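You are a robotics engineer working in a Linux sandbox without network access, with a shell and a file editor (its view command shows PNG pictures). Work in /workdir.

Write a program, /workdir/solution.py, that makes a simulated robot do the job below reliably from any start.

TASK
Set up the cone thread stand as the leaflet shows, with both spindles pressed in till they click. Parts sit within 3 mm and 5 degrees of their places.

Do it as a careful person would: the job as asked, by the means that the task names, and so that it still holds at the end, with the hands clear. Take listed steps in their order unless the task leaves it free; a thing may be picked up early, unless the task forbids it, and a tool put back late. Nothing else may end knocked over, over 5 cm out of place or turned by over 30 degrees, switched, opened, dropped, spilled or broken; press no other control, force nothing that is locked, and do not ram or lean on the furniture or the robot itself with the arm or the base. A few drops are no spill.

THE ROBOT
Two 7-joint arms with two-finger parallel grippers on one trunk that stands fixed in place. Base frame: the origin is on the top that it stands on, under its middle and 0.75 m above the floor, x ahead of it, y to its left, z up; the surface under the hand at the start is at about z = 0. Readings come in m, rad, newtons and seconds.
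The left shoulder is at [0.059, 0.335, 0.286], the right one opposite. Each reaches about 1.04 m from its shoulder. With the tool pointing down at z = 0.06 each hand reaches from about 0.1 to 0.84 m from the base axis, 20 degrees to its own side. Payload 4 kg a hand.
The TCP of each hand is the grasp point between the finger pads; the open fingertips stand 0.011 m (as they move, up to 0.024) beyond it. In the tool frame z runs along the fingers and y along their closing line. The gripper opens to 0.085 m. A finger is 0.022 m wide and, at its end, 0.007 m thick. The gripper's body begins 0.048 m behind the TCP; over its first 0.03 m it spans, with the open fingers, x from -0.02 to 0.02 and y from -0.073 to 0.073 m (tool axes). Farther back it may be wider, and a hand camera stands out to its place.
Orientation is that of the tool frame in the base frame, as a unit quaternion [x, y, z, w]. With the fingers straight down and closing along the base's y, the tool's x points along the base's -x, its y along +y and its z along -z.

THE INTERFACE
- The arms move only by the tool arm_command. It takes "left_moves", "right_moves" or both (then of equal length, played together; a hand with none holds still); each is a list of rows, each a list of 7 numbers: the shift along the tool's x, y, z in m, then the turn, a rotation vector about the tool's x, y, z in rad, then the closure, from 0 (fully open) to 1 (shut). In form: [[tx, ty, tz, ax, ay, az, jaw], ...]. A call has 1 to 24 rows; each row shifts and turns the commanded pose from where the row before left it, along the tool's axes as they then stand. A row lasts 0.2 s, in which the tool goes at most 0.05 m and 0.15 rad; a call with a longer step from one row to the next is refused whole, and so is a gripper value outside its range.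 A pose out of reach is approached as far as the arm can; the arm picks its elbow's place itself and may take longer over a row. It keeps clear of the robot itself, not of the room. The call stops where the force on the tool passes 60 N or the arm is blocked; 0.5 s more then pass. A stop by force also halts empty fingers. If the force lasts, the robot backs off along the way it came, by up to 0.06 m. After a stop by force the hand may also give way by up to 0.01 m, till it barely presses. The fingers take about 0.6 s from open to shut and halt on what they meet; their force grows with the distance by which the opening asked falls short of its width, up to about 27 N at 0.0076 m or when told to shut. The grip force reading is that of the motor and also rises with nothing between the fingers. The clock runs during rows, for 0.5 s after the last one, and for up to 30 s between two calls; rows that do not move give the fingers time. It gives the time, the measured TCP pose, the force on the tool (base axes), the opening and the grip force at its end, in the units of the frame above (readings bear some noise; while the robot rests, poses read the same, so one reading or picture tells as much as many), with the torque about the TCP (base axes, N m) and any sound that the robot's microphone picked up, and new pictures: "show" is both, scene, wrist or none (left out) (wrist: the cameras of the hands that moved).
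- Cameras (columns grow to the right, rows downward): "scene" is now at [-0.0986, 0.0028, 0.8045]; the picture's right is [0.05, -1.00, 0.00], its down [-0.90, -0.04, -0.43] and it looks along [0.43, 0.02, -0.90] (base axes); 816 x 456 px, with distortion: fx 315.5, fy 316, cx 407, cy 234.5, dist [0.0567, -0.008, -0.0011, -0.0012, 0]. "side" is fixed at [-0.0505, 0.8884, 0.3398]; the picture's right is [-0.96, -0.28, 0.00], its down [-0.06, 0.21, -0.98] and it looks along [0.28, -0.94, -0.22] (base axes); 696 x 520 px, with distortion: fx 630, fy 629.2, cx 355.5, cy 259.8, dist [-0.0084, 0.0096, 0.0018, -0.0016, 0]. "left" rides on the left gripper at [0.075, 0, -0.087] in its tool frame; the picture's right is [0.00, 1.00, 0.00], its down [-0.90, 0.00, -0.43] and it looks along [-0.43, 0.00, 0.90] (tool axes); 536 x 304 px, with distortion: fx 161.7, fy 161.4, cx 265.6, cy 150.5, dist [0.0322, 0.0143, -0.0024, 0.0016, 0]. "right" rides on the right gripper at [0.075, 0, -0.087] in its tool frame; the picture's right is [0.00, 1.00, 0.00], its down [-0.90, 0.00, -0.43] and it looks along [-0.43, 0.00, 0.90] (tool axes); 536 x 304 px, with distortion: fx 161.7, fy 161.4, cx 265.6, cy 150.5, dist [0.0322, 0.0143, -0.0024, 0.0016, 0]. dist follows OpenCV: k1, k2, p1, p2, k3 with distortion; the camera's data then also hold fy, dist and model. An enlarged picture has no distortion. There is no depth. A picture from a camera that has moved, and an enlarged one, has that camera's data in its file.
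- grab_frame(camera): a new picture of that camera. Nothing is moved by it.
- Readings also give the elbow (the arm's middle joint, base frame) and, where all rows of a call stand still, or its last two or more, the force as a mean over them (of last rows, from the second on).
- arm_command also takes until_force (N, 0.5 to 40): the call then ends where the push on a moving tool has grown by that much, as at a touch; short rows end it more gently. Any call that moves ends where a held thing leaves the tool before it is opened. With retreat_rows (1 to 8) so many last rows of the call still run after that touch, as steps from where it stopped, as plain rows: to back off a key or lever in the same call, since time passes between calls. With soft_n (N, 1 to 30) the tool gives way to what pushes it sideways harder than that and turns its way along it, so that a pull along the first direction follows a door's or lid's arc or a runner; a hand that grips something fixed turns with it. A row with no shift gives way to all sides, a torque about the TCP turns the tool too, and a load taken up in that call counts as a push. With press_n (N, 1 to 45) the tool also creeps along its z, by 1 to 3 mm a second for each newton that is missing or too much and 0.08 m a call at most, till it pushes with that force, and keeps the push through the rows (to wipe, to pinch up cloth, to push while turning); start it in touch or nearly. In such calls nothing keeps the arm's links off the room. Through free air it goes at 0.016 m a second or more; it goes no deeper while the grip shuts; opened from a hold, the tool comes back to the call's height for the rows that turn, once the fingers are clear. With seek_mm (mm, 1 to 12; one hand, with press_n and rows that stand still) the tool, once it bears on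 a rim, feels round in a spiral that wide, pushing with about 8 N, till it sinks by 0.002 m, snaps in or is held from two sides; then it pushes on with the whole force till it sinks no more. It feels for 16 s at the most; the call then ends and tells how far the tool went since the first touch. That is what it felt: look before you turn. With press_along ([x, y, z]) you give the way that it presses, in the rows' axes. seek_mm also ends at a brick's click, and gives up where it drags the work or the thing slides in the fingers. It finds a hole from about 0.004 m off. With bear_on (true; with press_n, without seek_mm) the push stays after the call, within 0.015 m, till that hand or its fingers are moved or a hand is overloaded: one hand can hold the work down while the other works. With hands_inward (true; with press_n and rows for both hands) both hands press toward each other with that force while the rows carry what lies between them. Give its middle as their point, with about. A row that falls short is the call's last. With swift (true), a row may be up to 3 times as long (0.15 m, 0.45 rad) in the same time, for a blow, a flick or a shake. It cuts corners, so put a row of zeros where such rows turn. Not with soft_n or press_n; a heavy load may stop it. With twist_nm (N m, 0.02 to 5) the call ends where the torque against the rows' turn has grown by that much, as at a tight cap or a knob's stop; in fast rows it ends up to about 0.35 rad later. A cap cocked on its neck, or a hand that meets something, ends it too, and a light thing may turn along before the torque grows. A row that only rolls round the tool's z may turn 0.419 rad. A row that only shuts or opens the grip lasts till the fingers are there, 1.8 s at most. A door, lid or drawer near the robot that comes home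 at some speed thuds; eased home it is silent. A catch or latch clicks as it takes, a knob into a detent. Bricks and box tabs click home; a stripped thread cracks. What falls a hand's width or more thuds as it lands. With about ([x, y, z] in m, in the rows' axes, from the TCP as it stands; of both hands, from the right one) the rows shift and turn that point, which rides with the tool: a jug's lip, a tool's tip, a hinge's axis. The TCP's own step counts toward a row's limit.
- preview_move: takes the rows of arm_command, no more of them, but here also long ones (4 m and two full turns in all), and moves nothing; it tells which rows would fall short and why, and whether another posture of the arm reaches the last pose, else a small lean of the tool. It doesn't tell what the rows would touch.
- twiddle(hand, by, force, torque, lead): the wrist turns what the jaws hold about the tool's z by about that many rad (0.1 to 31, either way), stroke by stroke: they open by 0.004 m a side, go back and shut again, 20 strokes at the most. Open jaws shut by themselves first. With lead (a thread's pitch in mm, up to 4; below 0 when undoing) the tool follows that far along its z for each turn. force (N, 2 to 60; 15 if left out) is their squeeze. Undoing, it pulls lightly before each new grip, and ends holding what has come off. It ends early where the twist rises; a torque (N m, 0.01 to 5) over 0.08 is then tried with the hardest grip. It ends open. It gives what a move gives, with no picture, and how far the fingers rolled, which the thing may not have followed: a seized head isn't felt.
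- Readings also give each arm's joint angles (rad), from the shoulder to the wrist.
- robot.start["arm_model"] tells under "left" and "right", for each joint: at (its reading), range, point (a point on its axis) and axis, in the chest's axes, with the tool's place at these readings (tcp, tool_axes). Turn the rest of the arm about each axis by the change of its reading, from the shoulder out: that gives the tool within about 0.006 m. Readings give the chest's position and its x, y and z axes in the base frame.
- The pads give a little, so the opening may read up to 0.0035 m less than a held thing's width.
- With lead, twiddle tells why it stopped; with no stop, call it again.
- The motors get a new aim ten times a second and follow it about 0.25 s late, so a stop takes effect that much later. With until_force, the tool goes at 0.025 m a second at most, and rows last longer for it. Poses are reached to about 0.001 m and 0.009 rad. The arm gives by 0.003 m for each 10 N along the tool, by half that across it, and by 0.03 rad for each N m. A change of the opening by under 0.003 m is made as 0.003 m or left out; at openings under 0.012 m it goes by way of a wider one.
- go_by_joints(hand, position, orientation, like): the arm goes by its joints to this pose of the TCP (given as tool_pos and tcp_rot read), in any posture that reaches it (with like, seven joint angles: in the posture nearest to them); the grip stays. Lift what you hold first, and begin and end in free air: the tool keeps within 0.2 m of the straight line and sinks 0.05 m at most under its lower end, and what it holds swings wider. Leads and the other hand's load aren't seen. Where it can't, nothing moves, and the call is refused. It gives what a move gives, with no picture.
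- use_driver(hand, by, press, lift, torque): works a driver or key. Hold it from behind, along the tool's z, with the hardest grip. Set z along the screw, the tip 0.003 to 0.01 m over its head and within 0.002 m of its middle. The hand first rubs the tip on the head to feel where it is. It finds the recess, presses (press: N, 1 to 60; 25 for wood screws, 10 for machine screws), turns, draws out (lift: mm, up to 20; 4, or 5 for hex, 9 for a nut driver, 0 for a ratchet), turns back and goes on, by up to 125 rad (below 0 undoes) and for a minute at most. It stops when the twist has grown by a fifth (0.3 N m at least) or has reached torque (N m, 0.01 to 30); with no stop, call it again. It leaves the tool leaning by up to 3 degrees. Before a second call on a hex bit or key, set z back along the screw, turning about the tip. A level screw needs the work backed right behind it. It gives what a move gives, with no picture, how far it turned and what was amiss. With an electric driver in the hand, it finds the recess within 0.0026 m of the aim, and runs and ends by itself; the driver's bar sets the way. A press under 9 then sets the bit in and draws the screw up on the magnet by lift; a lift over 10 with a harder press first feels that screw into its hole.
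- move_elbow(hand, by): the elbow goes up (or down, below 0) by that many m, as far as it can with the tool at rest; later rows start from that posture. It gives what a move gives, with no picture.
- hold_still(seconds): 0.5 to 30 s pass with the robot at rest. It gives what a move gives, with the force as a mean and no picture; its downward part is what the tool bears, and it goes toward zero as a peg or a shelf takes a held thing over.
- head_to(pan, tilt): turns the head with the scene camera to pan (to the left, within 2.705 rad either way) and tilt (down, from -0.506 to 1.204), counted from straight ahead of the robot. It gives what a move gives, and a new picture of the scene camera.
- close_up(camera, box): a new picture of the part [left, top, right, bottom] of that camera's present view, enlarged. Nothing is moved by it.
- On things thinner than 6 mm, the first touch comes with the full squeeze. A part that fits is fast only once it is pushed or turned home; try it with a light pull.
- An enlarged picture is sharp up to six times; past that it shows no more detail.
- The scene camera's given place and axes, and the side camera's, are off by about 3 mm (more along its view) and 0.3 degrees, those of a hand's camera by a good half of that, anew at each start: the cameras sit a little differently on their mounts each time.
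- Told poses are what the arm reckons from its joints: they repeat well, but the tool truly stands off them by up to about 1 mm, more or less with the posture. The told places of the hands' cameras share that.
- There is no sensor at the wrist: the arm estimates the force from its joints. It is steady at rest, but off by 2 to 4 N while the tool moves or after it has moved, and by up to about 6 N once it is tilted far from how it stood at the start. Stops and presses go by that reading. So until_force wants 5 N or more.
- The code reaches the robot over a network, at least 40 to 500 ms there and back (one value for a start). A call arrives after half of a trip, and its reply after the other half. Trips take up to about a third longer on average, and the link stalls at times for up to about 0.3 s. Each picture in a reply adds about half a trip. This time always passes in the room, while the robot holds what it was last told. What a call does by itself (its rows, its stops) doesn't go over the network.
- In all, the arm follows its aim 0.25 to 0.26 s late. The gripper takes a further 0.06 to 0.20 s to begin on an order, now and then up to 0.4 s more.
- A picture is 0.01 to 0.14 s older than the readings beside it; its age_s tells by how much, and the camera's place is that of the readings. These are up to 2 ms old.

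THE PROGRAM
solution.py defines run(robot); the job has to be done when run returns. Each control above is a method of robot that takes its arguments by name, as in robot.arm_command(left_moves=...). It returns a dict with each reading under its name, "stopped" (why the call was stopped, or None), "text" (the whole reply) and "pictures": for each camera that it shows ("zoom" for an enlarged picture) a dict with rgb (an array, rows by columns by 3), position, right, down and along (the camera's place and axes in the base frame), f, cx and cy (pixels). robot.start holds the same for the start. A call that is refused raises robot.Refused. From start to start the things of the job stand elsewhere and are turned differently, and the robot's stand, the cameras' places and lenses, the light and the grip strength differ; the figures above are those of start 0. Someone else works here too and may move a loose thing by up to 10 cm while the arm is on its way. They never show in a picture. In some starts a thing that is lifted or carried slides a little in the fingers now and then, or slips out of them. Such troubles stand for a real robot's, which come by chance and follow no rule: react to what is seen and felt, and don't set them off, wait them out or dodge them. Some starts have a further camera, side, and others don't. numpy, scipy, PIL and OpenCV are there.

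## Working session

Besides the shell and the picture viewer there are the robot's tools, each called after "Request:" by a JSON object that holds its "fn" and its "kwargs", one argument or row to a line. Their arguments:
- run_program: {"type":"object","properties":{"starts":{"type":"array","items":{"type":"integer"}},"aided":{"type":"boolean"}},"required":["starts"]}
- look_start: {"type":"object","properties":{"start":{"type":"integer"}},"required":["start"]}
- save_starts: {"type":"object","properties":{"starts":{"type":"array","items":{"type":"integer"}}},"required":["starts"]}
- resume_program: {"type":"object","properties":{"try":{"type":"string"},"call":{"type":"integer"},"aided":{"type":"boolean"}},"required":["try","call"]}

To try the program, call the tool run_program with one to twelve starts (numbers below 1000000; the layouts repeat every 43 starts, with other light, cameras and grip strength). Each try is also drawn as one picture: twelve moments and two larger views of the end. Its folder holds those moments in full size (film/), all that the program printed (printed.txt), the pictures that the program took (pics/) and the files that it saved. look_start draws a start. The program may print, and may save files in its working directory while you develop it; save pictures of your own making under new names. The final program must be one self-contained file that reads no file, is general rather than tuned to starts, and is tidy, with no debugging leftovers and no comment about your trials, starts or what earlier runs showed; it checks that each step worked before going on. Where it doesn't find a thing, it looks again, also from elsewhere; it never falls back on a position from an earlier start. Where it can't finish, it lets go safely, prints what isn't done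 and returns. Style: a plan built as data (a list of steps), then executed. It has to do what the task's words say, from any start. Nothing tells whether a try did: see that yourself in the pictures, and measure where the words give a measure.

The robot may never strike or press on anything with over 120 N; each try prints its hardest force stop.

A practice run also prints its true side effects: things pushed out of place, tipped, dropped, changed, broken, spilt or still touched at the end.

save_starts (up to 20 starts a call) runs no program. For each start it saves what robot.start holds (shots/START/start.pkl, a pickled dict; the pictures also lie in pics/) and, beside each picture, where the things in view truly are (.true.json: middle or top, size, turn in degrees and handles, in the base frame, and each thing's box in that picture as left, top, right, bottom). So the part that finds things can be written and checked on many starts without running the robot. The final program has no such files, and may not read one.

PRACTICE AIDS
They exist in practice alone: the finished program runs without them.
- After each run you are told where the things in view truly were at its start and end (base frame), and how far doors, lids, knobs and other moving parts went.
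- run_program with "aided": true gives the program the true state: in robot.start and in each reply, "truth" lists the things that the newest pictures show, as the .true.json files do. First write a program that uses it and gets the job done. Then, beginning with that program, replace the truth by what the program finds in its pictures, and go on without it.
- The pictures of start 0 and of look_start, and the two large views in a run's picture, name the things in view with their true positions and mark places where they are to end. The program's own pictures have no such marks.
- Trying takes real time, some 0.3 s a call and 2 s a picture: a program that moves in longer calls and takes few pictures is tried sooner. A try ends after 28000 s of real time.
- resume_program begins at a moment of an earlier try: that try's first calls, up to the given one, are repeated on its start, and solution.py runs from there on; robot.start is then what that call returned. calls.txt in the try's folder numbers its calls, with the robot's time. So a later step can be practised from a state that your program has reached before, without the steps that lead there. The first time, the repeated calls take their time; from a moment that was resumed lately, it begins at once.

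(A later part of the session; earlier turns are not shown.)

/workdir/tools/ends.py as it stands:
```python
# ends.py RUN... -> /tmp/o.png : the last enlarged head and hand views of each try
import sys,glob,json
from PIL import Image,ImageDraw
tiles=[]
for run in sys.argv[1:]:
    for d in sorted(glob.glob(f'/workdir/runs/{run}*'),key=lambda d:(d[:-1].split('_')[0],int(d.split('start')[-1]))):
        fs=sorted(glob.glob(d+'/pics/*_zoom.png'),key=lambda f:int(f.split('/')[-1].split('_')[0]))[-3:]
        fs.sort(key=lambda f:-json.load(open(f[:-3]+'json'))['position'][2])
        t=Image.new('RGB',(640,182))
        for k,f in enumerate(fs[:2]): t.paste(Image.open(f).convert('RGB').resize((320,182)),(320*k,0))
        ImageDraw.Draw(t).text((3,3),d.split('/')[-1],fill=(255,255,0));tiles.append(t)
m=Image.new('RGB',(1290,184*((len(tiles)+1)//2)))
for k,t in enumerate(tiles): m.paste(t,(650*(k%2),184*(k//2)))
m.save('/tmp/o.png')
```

Request:
{"fn": "run_program", "kwargs": {
  "starts": [215,216,217,218,219,220,221,222,223,224,225]
}}

```text
start 215: the program ran to its end; ended at 505 s after 404 calls; force stops 0; side effects: none; picture: runs/039_start215/film.png
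truly, at the start (base frame, m): thread stand base middle [0.286, 0.059, 0.017], turned -107.0 degrees; cone holder middle [0.176, 0.29, 0.027], turned 155.0 degrees; thread cone middle [0.069, -0.235, 0.043], turned 147.0 degrees; cone holder middle [0.288, 0.242, 0.027], turned -79.0 degrees; thread cone middle [0.254, -0.159, 0.051], turned -34.0 degrees; guide mast middle [0.315, -0.195, 0.121], turned -90.0 degrees; spindle middle [0.31, 0.335, 0.051], turned -90.0 degrees; spindle middle [0.31, 0.285, 0.051], turned -90.0 degrees; thread stand leaflet middle [0.533, 0.166, 0.133], turned -89.0 degrees; thread cone board middle [0.255, -0.195, 0.017], turned -90.0 degrees; spindle board middle [0.255, 0.285, 0.012], turned -90.0 degrees; doll quilt middle [0.384, 0.514, 0.021], its own corners [[0.357, 0.55, 0.001], [0.293, 0.418, 0.013], [0.444, 0.426, 0.001], [0.398, 0.603, 0.005]], 28% lying open
truly, at the end (base frame, m): thread stand base middle [0.286, 0.059, 0.017], turned -107.0 degrees; cone holder middle [0.27, 0.003, 0.039], turned -177.0 degrees; thread cone middle [0.303, 0.115, 0.067], turned 41.0 degrees; cone holder middle [0.303, 0.114, 0.039], turned -95.0 degrees; thread cone middle [0.27, 0.003, 0.067], turned -143.0 degrees; guide mast middle [0.286, 0.059, 0.12], turned -107.0 degrees; spindle middle [0.303, 0.115, 0.05], turned 178.0 degrees; spindle middle [0.269, 0.003, 0.05], turned -77.0 degrees; doll quilt middle [0.384, 0.514, 0.021], its own corners [[0.357, 0.55, 0.001], [0.293, 0.418, 0.013], [0.444, 0.426, 0.001], [0.398, 0.603, 0.005]], 28% lying open; spindle board middle [0.255, 0.285, 0.012], turned -90.0 degrees; thread stand leaflet middle [0.533, 0.166, 0.133], turned -89.0 degrees; thread cone board middle [0.255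, -0.195, 0.017], turned -90.0 degrees
done: press the left spindle into the base
done: press the right spindle into the base
done: slide a holder onto the left spindle
done: slide a holder onto the right spindle
set the red cone on the left holder: the red cone slipped out of the fingers
set the red cone on the left holder: the red cone had to be moved first
done: set the red cone on the left holder
set the blue cone on the right holder: the blue cone slipped out of the fingers
done: set the blue cone on the right holder
done: stand the mast in its socket, eyes over the cones

start 216: the program ran to its end; ended at 384 s after 327 calls; force stops 0; side effects: none; picture: runs/039_start216/film.png
truly, at the start (base frame, m): thread stand base middle [0.313, -0.012, 0.017], turned -18.0 degrees; cone holder middle [0.295, 0.307, 0.027], turned -86.0 degrees; thread cone middle [0.251, -0.332, 0.051], turned 102.0 degrees; cone holder middle [0.217, 0.177, 0.027], turned -97.0 degrees; thread cone middle [0.287, -0.197, 0.051], turned 25.0 degrees; guide mast middle [0.36, -0.247, 0.121], turned -88.0 degrees; spindle middle [0.36, 0.285, 0.051], turned -90.0 degrees; spindle middle [0.36, 0.235, 0.051], turned -90.0 degrees; thread stand leaflet middle [0.551, -0.081, 0.133], turned -89.0 degrees; spindle board middle [0.305, 0.235, 0.012], turned -90.0 degrees; thread cone board middle [0.3, -0.248, 0.017], turned -88.0 degrees; doll quilt middle [0.434, 0.464, 0.021], its own corners [[0.407, 0.5, 0.001], [0.343, 0.368, 0.013], [0.494, 0.375, 0.001], [0.448, 0.553, 0.005]], 28% lying open
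truly, at the end (base frame, m): thread stand base middle [0.313, -0.012, 0.017], turned -18.0 degrees; cone holder middle [0.258, 0.005, 0.039], turned -74.0 degrees; thread cone middle [0.258, 0.005, 0.067], turned 144.0 degrees; cone holder middle [0.368, -0.029, 0.039], turned -112.0 degrees; thread cone middle [0.368, -0.03, 0.067], turned -54.0 degrees; guide mast middle [0.313, -0.012, 0.12], turned -17.0 degrees; spindle middle [0.369, -0.03, 0.05], turned -162.0 degrees; spindle middle [0.258, 0.005, 0.05], turned -92.0 degrees; doll quilt middle [0.434, 0.464, 0.021], its own corners [[0.407, 0.5, 0.001], [0.343, 0.368, 0.013], [0.494, 0.375, 0.001], [0.448, 0.553, 0.005]], 28% lying open; thread cone board middle [0.3, -0.248, 0.017], turned -88.0 degrees; spindle board middle [0.305, 0.235, 0.012], turned -90.0 degrees
done: press the left spindle into the base
done: press the right spindle into the base
done: slide a holder onto the left spindle
done: slide a holder onto the right spindle
done: set the red cone on the left holder
done: set the blue cone on the right holder
done: stand the mast in its socket, eyes over the cones

start 217: the program ran to its end; ended at 430 s after 330 calls; force stops 0; side effects: none; picture: runs/039_start217/film.png
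truly, at the start (base frame, m): thread stand base middle [0.246, 0.015, 0.017], turned -72.0 degrees; cone holder middle [0.373, 0.146, 0.019], turned -145.0 degrees; thread cone middle [0.193, -0.362, 0.043], turned -68.0 degrees; cone holder middle [0.302, 0.302, 0.027], turned -7.0 degrees; thread cone middle [0.318, -0.164, 0.051], turned 105.0 degrees; guide mast middle [0.377, -0.227, 0.121], turned -84.0 degrees; spindle middle [0.362, 0.322, 0.051], turned -81.0 degrees; spindle middle [0.37, 0.273, 0.051], turned -81.0 degrees; thread stand leaflet middle [0.569, 0.097, 0.133], turned -92.0 degrees; spindle board middle [0.315, 0.264, 0.012], turned -81.0 degrees; thread cone board middle [0.317, -0.233, 0.017], turned -84.0 degrees; doll quilt middle [0.434, 0.464, 0.021], its own corners [[0.407, 0.5, 0.001], [0.343, 0.368, 0.013], [0.494, 0.376, 0.001], [0.448, 0.553, 0.005]], 28% lying open
truly, at the end (base frame, m): thread stand base middle [0.246, 0.015, 0.017], turned -72.0 degrees; cone holder middle [0.228, 0.07, 0.039], turned -66.0 degrees; thread cone middle [0.228, 0.07, 0.067], turned -64.0 degrees; cone holder middle [0.264, -0.04, 0.039], turned -17.0 degrees; thread cone middle [0.264, -0.041, 0.067], turned 18.0 degrees; guide mast middle [0.246, 0.015, 0.12], turned -72.0 degrees; spindle middle [0.228, 0.07, 0.05], turned 168.0 degrees; spindle middle [0.264, -0.04, 0.05], turned -72.0 degrees; doll quilt middle [0.434, 0.464, 0.021], its own corners [[0.407, 0.5, 0.001], [0.343, 0.368, 0.013], [0.494, 0.376, 0.001], [0.448, 0.553, 0.005]], 28% lying open; spindle board middle [0.315, 0.264, 0.012], turned -81.0 degrees; thread cone board middle [0.316, -0.233, 0.017], turned -84.0 degrees; thread stand leaflet middle [0.569, 0.097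, 0.133], turned -92.0 degrees
done: press the left spindle into the base
done: press the right spindle into the base
done: slide a holder onto the left spindle
done: slide a holder onto the right spindle
done: set the red cone on the left holder
done: set the blue cone on the right holder
done: stand the mast in its socket, eyes over the cones

start 218: the program ran to its end; ended at 391 s after 312 calls; force stops 0; side effects: none; picture: runs/039_start218/film.png
truly, at the start (base frame, m): thread stand base middle [0.31, 0.007, 0.017], turned 6.0 degrees; cone holder middle [0.314, 0.279, 0.027], turned -117.0 degrees; thread cone middle [0.234, -0.365, 0.043], turned 46.0 degrees; cone holder middle [0.324, 0.19, 0.027], turned -100.0 degrees; thread cone middle [0.268, -0.159, 0.051], turned -159.0 degrees; guide mast middle [0.363, -0.239, 0.121], turned -91.0 degrees; spindle middle [0.376, 0.307, 0.051], turned -90.0 degrees; spindle middle [0.377, 0.257, 0.051], turned -90.0 degrees; thread stand leaflet middle [0.576, -0.079, 0.133], turned -88.0 degrees; spindle board middle [0.322, 0.257, 0.012], turned -90.0 degrees; thread cone board middle [0.303, -0.238, 0.017], turned -91.0 degrees
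truly, at the end (base frame, m): thread stand base middle [0.31, 0.007, 0.017], turned 6.0 degrees; cone holder middle [0.367, 0.013, 0.039], turned -97.0 degrees; thread cone middle [0.253, 0.002, 0.067], turned 52.0 degrees; cone holder middle [0.252, 0.001, 0.039], turned -80.0 degrees; thread cone middle [0.366, 0.014, 0.067], turned 162.0 degrees; guide mast middle [0.31, 0.007, 0.12], turned 6.0 degrees; spindle middle [0.252, 0.002, 0.05], turned -130.0 degrees; spindle middle [0.368, 0.013, 0.05], turned -159.0 degrees; doll quilt middle [0.434, 0.464, 0.021], its own corners [[0.407, 0.5, 0.001], [0.343, 0.368, 0.013], [0.494, 0.375, 0.001], [0.448, 0.553, 0.005]], 28% lying open; spindle board middle [0.321, 0.257, 0.012], turned -90.0 degrees; thread cone board middle [0.303, -0.238, 0.017], turned -91.0 degrees
done: press the left spindle into the base
done: press the right spindle into the base
done: slide a holder onto the left spindle
done: slide a holder onto the right spindle
done: set the red cone on the left holder
done: set the blue cone on the right holder
done: stand the mast in its socket, eyes over the cones

start 219: the program ran to its end; ended at 445 s after 343 calls; force stops 0; side effects: none; picture: runs/039_start219/film.png
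truly, at the start (base frame, m): thread stand base middle [0.254, -0.026, 0.017], turned 147.0 degrees; cone holder middle [0.413, 0.2, 0.024], turned 8.0 degrees; thread cone middle [0.199, -0.273, 0.051], turned -3.0 degrees; cone holder middle [0.252, 0.136, 0.024], turned -13.0 degrees; thread cone middle [0.261, -0.165, 0.051], turned -6.0 degrees; guide mast middle [0.351, -0.241, 0.121], turned -88.0 degrees; spindle middle [0.337, 0.301, 0.051], turned -76.0 degrees; spindle middle [0.349, 0.252, 0.051], turned -76.0 degrees; thread stand leaflet middle [0.554, -0.052, 0.133], turned -89.0 degrees; thread cone board middle [0.291, -0.243, 0.017], turned -88.0 degrees; spindle board middle [0.295, 0.239, 0.012], turned -76.0 degrees
truly, at the end (base frame, m): thread stand base middle [0.254, -0.026, 0.017], turned 147.0 degrees; cone holder middle [0.206, 0.006, 0.039], turned -37.0 degrees; thread cone middle [0.302, -0.057, 0.067], turned 39.0 degrees; cone holder middle [0.303, -0.058, 0.039], turned 63.0 degrees; thread cone middle [0.206, 0.006, 0.067], turned -39.0 degrees; guide mast middle [0.254, -0.026, 0.12], turned -33.0 degrees; spindle middle [0.206, 0.006, 0.05], turned -109.0 degrees; spindle middle [0.303, -0.058, 0.05], turned -48.0 degrees; doll quilt middle [0.434, 0.464, 0.021], its own corners [[0.407, 0.5, 0.001], [0.343, 0.368, 0.013], [0.494, 0.375, 0.001], [0.448, 0.553, 0.005]], 28% lying open; spindle board middle [0.295, 0.239, 0.012], turned -76.0 degrees; thread cone board middle [0.291, -0.243, 0.017], turned -88.0 degrees
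done: press the left spindle into the base
done: press the right spindle into the base
done: slide a holder onto the left spindle
slide a holder onto the right spindle: the holder is not where it was
done: slide a holder onto the right spindle
done: set the red cone on the left holder
done: set the blue cone on the right holder
done: stand the mast in its socket, eyes over the cones

start 220: the program ran to its end; ended at 450 s after 332 calls; force stops 0; side effects: none; picture: runs/039_start220/film.png
truly, at the start (base frame, m): thread stand base middle [0.235, 0.025, 0.017], turned 113.0 degrees; cone holder middle [0.396, 0.133, 0.019], turned -93.0 degrees; thread cone middle [0.236, -0.324, 0.051], turned 151.0 degrees; cone holder middle [0.234, 0.207, 0.025], turned 111.0 degrees; thread cone middle [0.16, -0.096, 0.023], turned -162.0 degrees; guide mast middle [0.354, -0.253, 0.121], turned -91.0 degrees; spindle middle [0.378, 0.31, 0.051], turned -82.0 degrees; spindle middle [0.386, 0.26, 0.051], turned -82.0 degrees; thread stand leaflet middle [0.546, -0.105, 0.133], turned -93.0 degrees; thread cone board middle [0.294, -0.253, 0.017], turned -91.0 degrees; spindle board middle [0.331, 0.252, 0.012], turned -82.0 degrees; doll quilt middle [0.434, 0.464, 0.021], its own corners [[0.407, 0.5, 0.001], [0.343, 0.368, 0.013], [0.494, 0.375, 0.001], [0.448, 0.553, 0.005]], 28% lying open
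truly, at the end (base frame, m): thread stand base middle [0.235, 0.025, 0.017], turned 113.0 degrees; cone holder middle [0.258, -0.028, 0.039], turned -24.0 degrees; thread cone middle [0.259, -0.028, 0.067], turned 175.0 degrees; cone holder middle [0.212, 0.078, 0.039], turned 128.0 degrees; thread cone middle [0.213, 0.078, 0.067], turned 35.0 degrees; guide mast middle [0.235, 0.025, 0.12], turned -67.0 degrees; spindle middle [0.212, 0.078, 0.05], turned -142.0 degrees; spindle middle [0.258, -0.028, 0.05], turned -37.0 degrees; doll quilt middle [0.434, 0.464, 0.021], its own corners [[0.407, 0.5, 0.001], [0.343, 0.368, 0.013], [0.494, 0.375, 0.001], [0.448, 0.553, 0.005]], 28% lying open; spindle board middle [0.331, 0.252, 0.012], turned -81.0 degrees; thread cone board middle [0.294, -0.253, 0.017], turned -91.0 degrees; thread stand leaflet middle [0.546, -0.105, 0.133], turned -93.0 degrees
done: press the left spindle into the base
done: press the right spindle into the base
done: slide a holder onto the left spindle
done: slide a holder onto the right spindle
done: set the red cone on the left holder
done: set the blue cone on the right holder
done: stand the mast in its socket, eyes over the cones

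start 221: the program ran to its end; ended at 479 s after 361 calls; force stops 0; side effects: none; picture: runs/039_start221/film.png
truly, at the start (base frame, m): thread stand base middle [0.232, -0.134, 0.017], turned 166.0 degrees; cone holder middle [0.156, 0.034, 0.025], turned -42.0 degrees; thread cone middle [0.199, -0.568, 0.023], turned 11.0 degrees; cone holder middle [0.366, 0.046, 0.024], turned 20.0 degrees; thread cone middle [0.257, -0.365, 0.051], turned 59.0 degrees; guide mast middle [0.315, -0.395, 0.121], turned -90.0 degrees; spindle middle [0.308, 0.139, 0.051], turned -86.0 degrees; spindle middle [0.311, 0.089, 0.051], turned -86.0 degrees; thread stand leaflet middle [0.529, -0.221, 0.133], turned -86.0 degrees; thread cone board middle [0.255, -0.395, 0.017], turned -90.0 degrees; spindle board middle [0.256, 0.086, 0.012], turned -86.0 degrees; doll quilt middle [0.384, 0.314, 0.021], its own corners [[0.357, 0.35, 0.001], [0.293, 0.218, 0.013], [0.444, 0.226, 0.001], [0.398, 0.403, 0.005]], 28% lying open
truly, at the end (base frame, m): thread stand base middle [0.232, -0.134, 0.017], turned 166.0 degrees; cone holder middle [0.289, -0.147, 0.039], turned -56.0 degrees; thread cone middle [0.288, -0.148, 0.067], turned -155.0 degrees; cone holder middle [0.176, -0.12, 0.039], turned 167.0 degrees; thread cone middle [0.176, -0.12, 0.067], turned -103.0 degrees; guide mast middle [0.232, -0.134, 0.12], turned -14.0 degrees; doll quilt middle [0.384, 0.314, 0.021], its own corners [[0.357, 0.35, 0.001], [0.293, 0.218, 0.013], [0.444, 0.226, 0.001], [0.398, 0.403, 0.005]], 28% lying open; thread cone board middle [0.255, -0.395, 0.017], turned -90.0 degrees; thread stand leaflet middle [0.529, -0.221, 0.133], turned -86.0 degrees
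done: press the left spindle into the base
done: press the right spindle into the base
done: slide a holder onto the left spindle
done: slide a holder onto the right spindle
done: set the red cone on the left holder
done: set the blue cone on the right holder
done: stand the mast in its socket, eyes over the cones

start 222: the program ran to its end; ended at 553 s after 356 calls; force stops 0; side effects: none; picture: runs/039_start222/film.png
truly, at the start (base frame, m): thread stand base middle [0.216, 0.073, 0.017], turned -54.0 degrees; cone holder middle [0.145, 0.232, 0.019], turned 156.0 degrees; thread cone middle [0.092, -0.215, 0.043], turned 116.0 degrees; cone holder middle [0.359, 0.258, 0.027], turned -59.0 degrees; thread cone middle [0.137, -0.021, 0.023], turned -48.0 degrees; guide mast middle [0.318, -0.214, 0.121], turned -92.0 degrees; spindle middle [0.332, 0.355, 0.051], turned -95.0 degrees; spindle middle [0.327, 0.305, 0.051], turned -95.0 degrees; thread stand leaflet middle [0.507, -0.015, 0.133], turned -83.0 degrees; spindle board middle [0.273, 0.31, 0.012], turned -95.0 degrees; thread cone board middle [0.258, -0.212, 0.017], turned -92.0 degrees; doll quilt middle [0.384, 0.514, 0.021], its own corners [[0.357, 0.55, 0.001], [0.293, 0.418, 0.013], [0.444, 0.426, 0.001], [0.398, 0.603, 0.005]], 28% lying open
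truly, at the end (base frame, m): thread stand base middle [0.216, 0.073, 0.017], turned -54.0 degrees; cone holder middle [0.25, 0.026, 0.039], turned 162.0 degrees; thread cone middle [0.181, 0.12, 0.067], turned 62.0 degrees; cone holder middle [0.182, 0.12, 0.039], turned 7.0 degrees; thread cone middle [0.25, 0.026, 0.067], turned -164.0 degrees; guide mast middle [0.216, 0.073, 0.12], turned -54.0 degrees; spindle middle [0.181, 0.12, 0.05], turned -174.0 degrees; spindle middle [0.25, 0.027, 0.05], turned -114.0 degrees; doll quilt middle [0.384, 0.514, 0.021], its own corners [[0.357, 0.55, 0.001], [0.293, 0.418, 0.013], [0.444, 0.426, 0.001], [0.398, 0.603, 0.005]], 28% lying open; spindle board middle [0.272, 0.31, 0.012], turned -95.0 degrees; thread cone board middle [0.259, -0.212, 0.017], turned -92.0 degrees
done: press the left spindle into the base
done: press the right spindle into the base
done: slide a holder onto the left spindle
done: slide a holder onto the right spindle
done: set the red cone on the left holder
done: set the blue cone on the right holder
done: stand the mast in its socket, eyes over the cones

start 223: the program ran to its end; ended at 589 s after 434 calls; force stops 0; side effects: none; picture: runs/039_start223/film.png
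truly, at the start (base frame, m): thread stand base middle [0.282, -0.025, 0.017], turned 91.0 degrees; cone holder middle [0.195, 0.184, 0.019], turned 82.0 degrees; thread cone middle [0.136, -0.256, 0.023], turned 82.0 degrees; cone holder middle [0.38, 0.194, 0.027], turned 81.0 degrees; thread cone middle [0.288, -0.178, 0.051], turned 21.0 degrees; guide mast middle [0.365, -0.245, 0.121], turned -90.0 degrees; spindle middle [0.363, 0.287, 0.051], turned -84.0 degrees; spindle middle [0.369, 0.237, 0.051], turned -84.0 degrees; spindle board middle [0.314, 0.231, 0.012], turned -84.0 degrees; thread stand leaflet middle [0.556, -0.086, 0.133], turned -83.0 degrees; thread cone board middle [0.305, -0.245, 0.017], turned -90.0 degrees; doll quilt middle [0.434, 0.464, 0.021], its own corners [[0.407, 0.5, 0.001], [0.343, 0.368, 0.013], [0.494, 0.375, 0.001], [0.448, 0.553, 0.005]], 28% lying open
truly, at the end (base frame, m): thread stand base middle [0.282, -0.025, 0.017], turned 91.0 degrees; cone holder middle [0.281, 0.033, 0.039], turned 83.0 degrees; thread cone middle [0.282, -0.083, 0.067], turned 178.0 degrees; cone holder middle [0.283, -0.083, 0.039], turned 142.0 degrees; thread cone middle [0.281, 0.033, 0.067], turned -23.0 degrees; guide mast middle [0.282, -0.025, 0.12], turned -88.0 degrees; spindle middle [0.281, 0.033, 0.05], turned -118.0 degrees; spindle middle [0.283, -0.083, 0.05], turned -44.0 degrees; doll quilt middle [0.434, 0.464, 0.021], its own corners [[0.407, 0.5, 0.001], [0.343, 0.368, 0.013], [0.494, 0.375, 0.001], [0.448, 0.553, 0.005]], 28% lying open; thread cone board middle [0.305, -0.245, 0.017], turned -90.0 degrees; spindle board middle [0.314, 0.231, 0.012], turned -84.0 degrees; thread stand leaflet middle [0.556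, -0.086, 0.133], turned -83.0 degrees
done: press the left spindle into the base
done: press the right spindle into the base
done: slide a holder onto the left spindle
done: slide a holder onto the right spindle
set the red cone on the left holder: the hand met something on its way to the red cone
set the red cone on the left holder: the hand met something on its way to the red cone
set the red cone on the left holder: the red cone had to be moved first
set the red cone on the left holder: the red cone had to be moved first
set the red cone on the left holder: the red cone had to be moved first
done: set the red cone on the left holder
done: set the blue cone on the right holder
done: stand the mast in its socket, eyes over the cones

start 224: the program ran to its end; ended at 437 s after 313 calls; force stops 0; side effects: none; picture: runs/039_start224/film.png
truly, at the start (base frame, m): thread stand base middle [0.215, 0.02, 0.017], turned 158.0 degrees; cone holder middle [0.302, 0.21, 0.027], turned -29.0 degrees; thread cone middle [0.185, -0.297, 0.043], turned -128.0 degrees; cone holder middle [0.236, 0.152, 0.027], turned -175.0 degrees; thread cone middle [0.231, -0.187, 0.051], turned 74.0 degrees; guide mast middle [0.38, -0.248, 0.121], turned -93.0 degrees; spindle middle [0.344, 0.285, 0.051], turned -85.0 degrees; spindle middle [0.348, 0.235, 0.051], turned -85.0 degrees; thread stand leaflet middle [0.579, -0.121, 0.133], turned -87.0 degrees; thread cone board middle [0.32, -0.245, 0.017], turned -93.0 degrees; spindle board middle [0.293, 0.23, 0.012], turned -85.0 degrees
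truly, at the end (base frame, m): thread stand base middle [0.215, 0.02, 0.017], turned 158.0 degrees; cone holder middle [0.269, -0.002, 0.039], turned -6.0 degrees; thread cone middle [0.268, -0.001, 0.067], turned -121.0 degrees; cone holder middle [0.162, 0.042, 0.039], turned -122.0 degrees; thread cone middle [0.163, 0.042, 0.067], turned 66.0 degrees; guide mast middle [0.215, 0.02, 0.12], turned -22.0 degrees; spindle middle [0.162, 0.042, 0.05], turned -157.0 degrees; spindle middle [0.269, -0.002, 0.05], turned -98.0 degrees; doll quilt middle [0.434, 0.464, 0.021], its own corners [[0.407, 0.5, 0.001], [0.343, 0.368, 0.013], [0.494, 0.375, 0.001], [0.448, 0.553, 0.005]], 28% lying open; thread cone board middle [0.32, -0.245, 0.017], turned -93.0 degrees; spindle board middle [0.293, 0.23, 0.012], turned -85.0 degrees; thread stand leaflet middle [0.579, -0.121, 0.133], turned -87.0 degrees
done: press the left spindle into the base
done: press the right spindle into the base
done: slide a holder onto the left spindle
done: slide a holder onto the right spindle
done: set the red cone on the left holder
done: set the blue cone on the right holder
done: stand the mast in its socket, eyes over the cones

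start 225: the program ran to its end; ended at 379 s after 336 calls; force stops 0; side effects: none; picture: runs/039_start225/film.png
truly, at the start (base frame, m): thread stand base middle [0.218, -0.028, 0.017], turned 84.0 degrees; cone holder middle [0.244, 0.138, 0.023], turned 65.0 degrees; thread cone middle [0.16, -0.321, 0.043], turned -33.0 degrees; cone holder middle [0.407, 0.148, 0.024], turned -25.0 degrees; thread cone middle [0.293, -0.214, 0.051], turned 15.0 degrees; guide mast middle [0.365, -0.245, 0.121], turned -90.0 degrees; spindle middle [0.36, 0.285, 0.051], turned -90.0 degrees; spindle middle [0.36, 0.235, 0.051], turned -90.0 degrees; thread stand leaflet middle [0.556, -0.008, 0.133], turned -87.0 degrees; thread cone board middle [0.305, -0.245, 0.017], turned -90.0 degrees; spindle board middle [0.305, 0.235, 0.012], turned -90.0 degrees; doll quilt middle [0.434, 0.464, 0.021], its own corners [[0.407, 0.5, 0.001], [0.343, 0.368, 0.013], [0.494, 0.375, 0.001], [0.448, 0.553, 0.005]], 28% lying open
truly, at the end (base frame, m): thread stand base middle [0.217, -0.028, 0.017], turned 84.0 degrees; cone holder middle [0.223, 0.031, 0.039], turned -16.0 degrees; thread cone middle [0.212, -0.085, 0.067], turned -23.0 degrees; cone holder middle [0.212, -0.085, 0.039], turned -167.0 degrees; thread cone middle [0.224, 0.031, 0.067], turned -65.0 degrees; guide mast middle [0.217, -0.027, 0.12], turned 84.0 degrees; spindle middle [0.223, 0.03, 0.05], turned -111.0 degrees; spindle middle [0.212, -0.085, 0.05], turned -51.0 degrees; doll quilt middle [0.434, 0.464, 0.021], its own corners [[0.407, 0.5, 0.001], [0.343, 0.368, 0.013], [0.494, 0.375, 0.001], [0.448, 0.553, 0.005]], 28% lying open; thread cone board middle [0.305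, -0.245, 0.017], turned -90.0 degrees; spindle board middle [0.305, 0.235, 0.012], turned -90.0 degrees
done: press the left spindle into the base
done: press the right spindle into the base
done: slide a holder onto the left spindle
done: slide a holder onto the right spindle
done: set the red cone on the left holder
done: set the blue cone on the right holder
done: stand the mast in its socket, eyes over the cones
```

```bash
cd /workdir; python3 tools/ends.py 039
```

```text
(no output)
```

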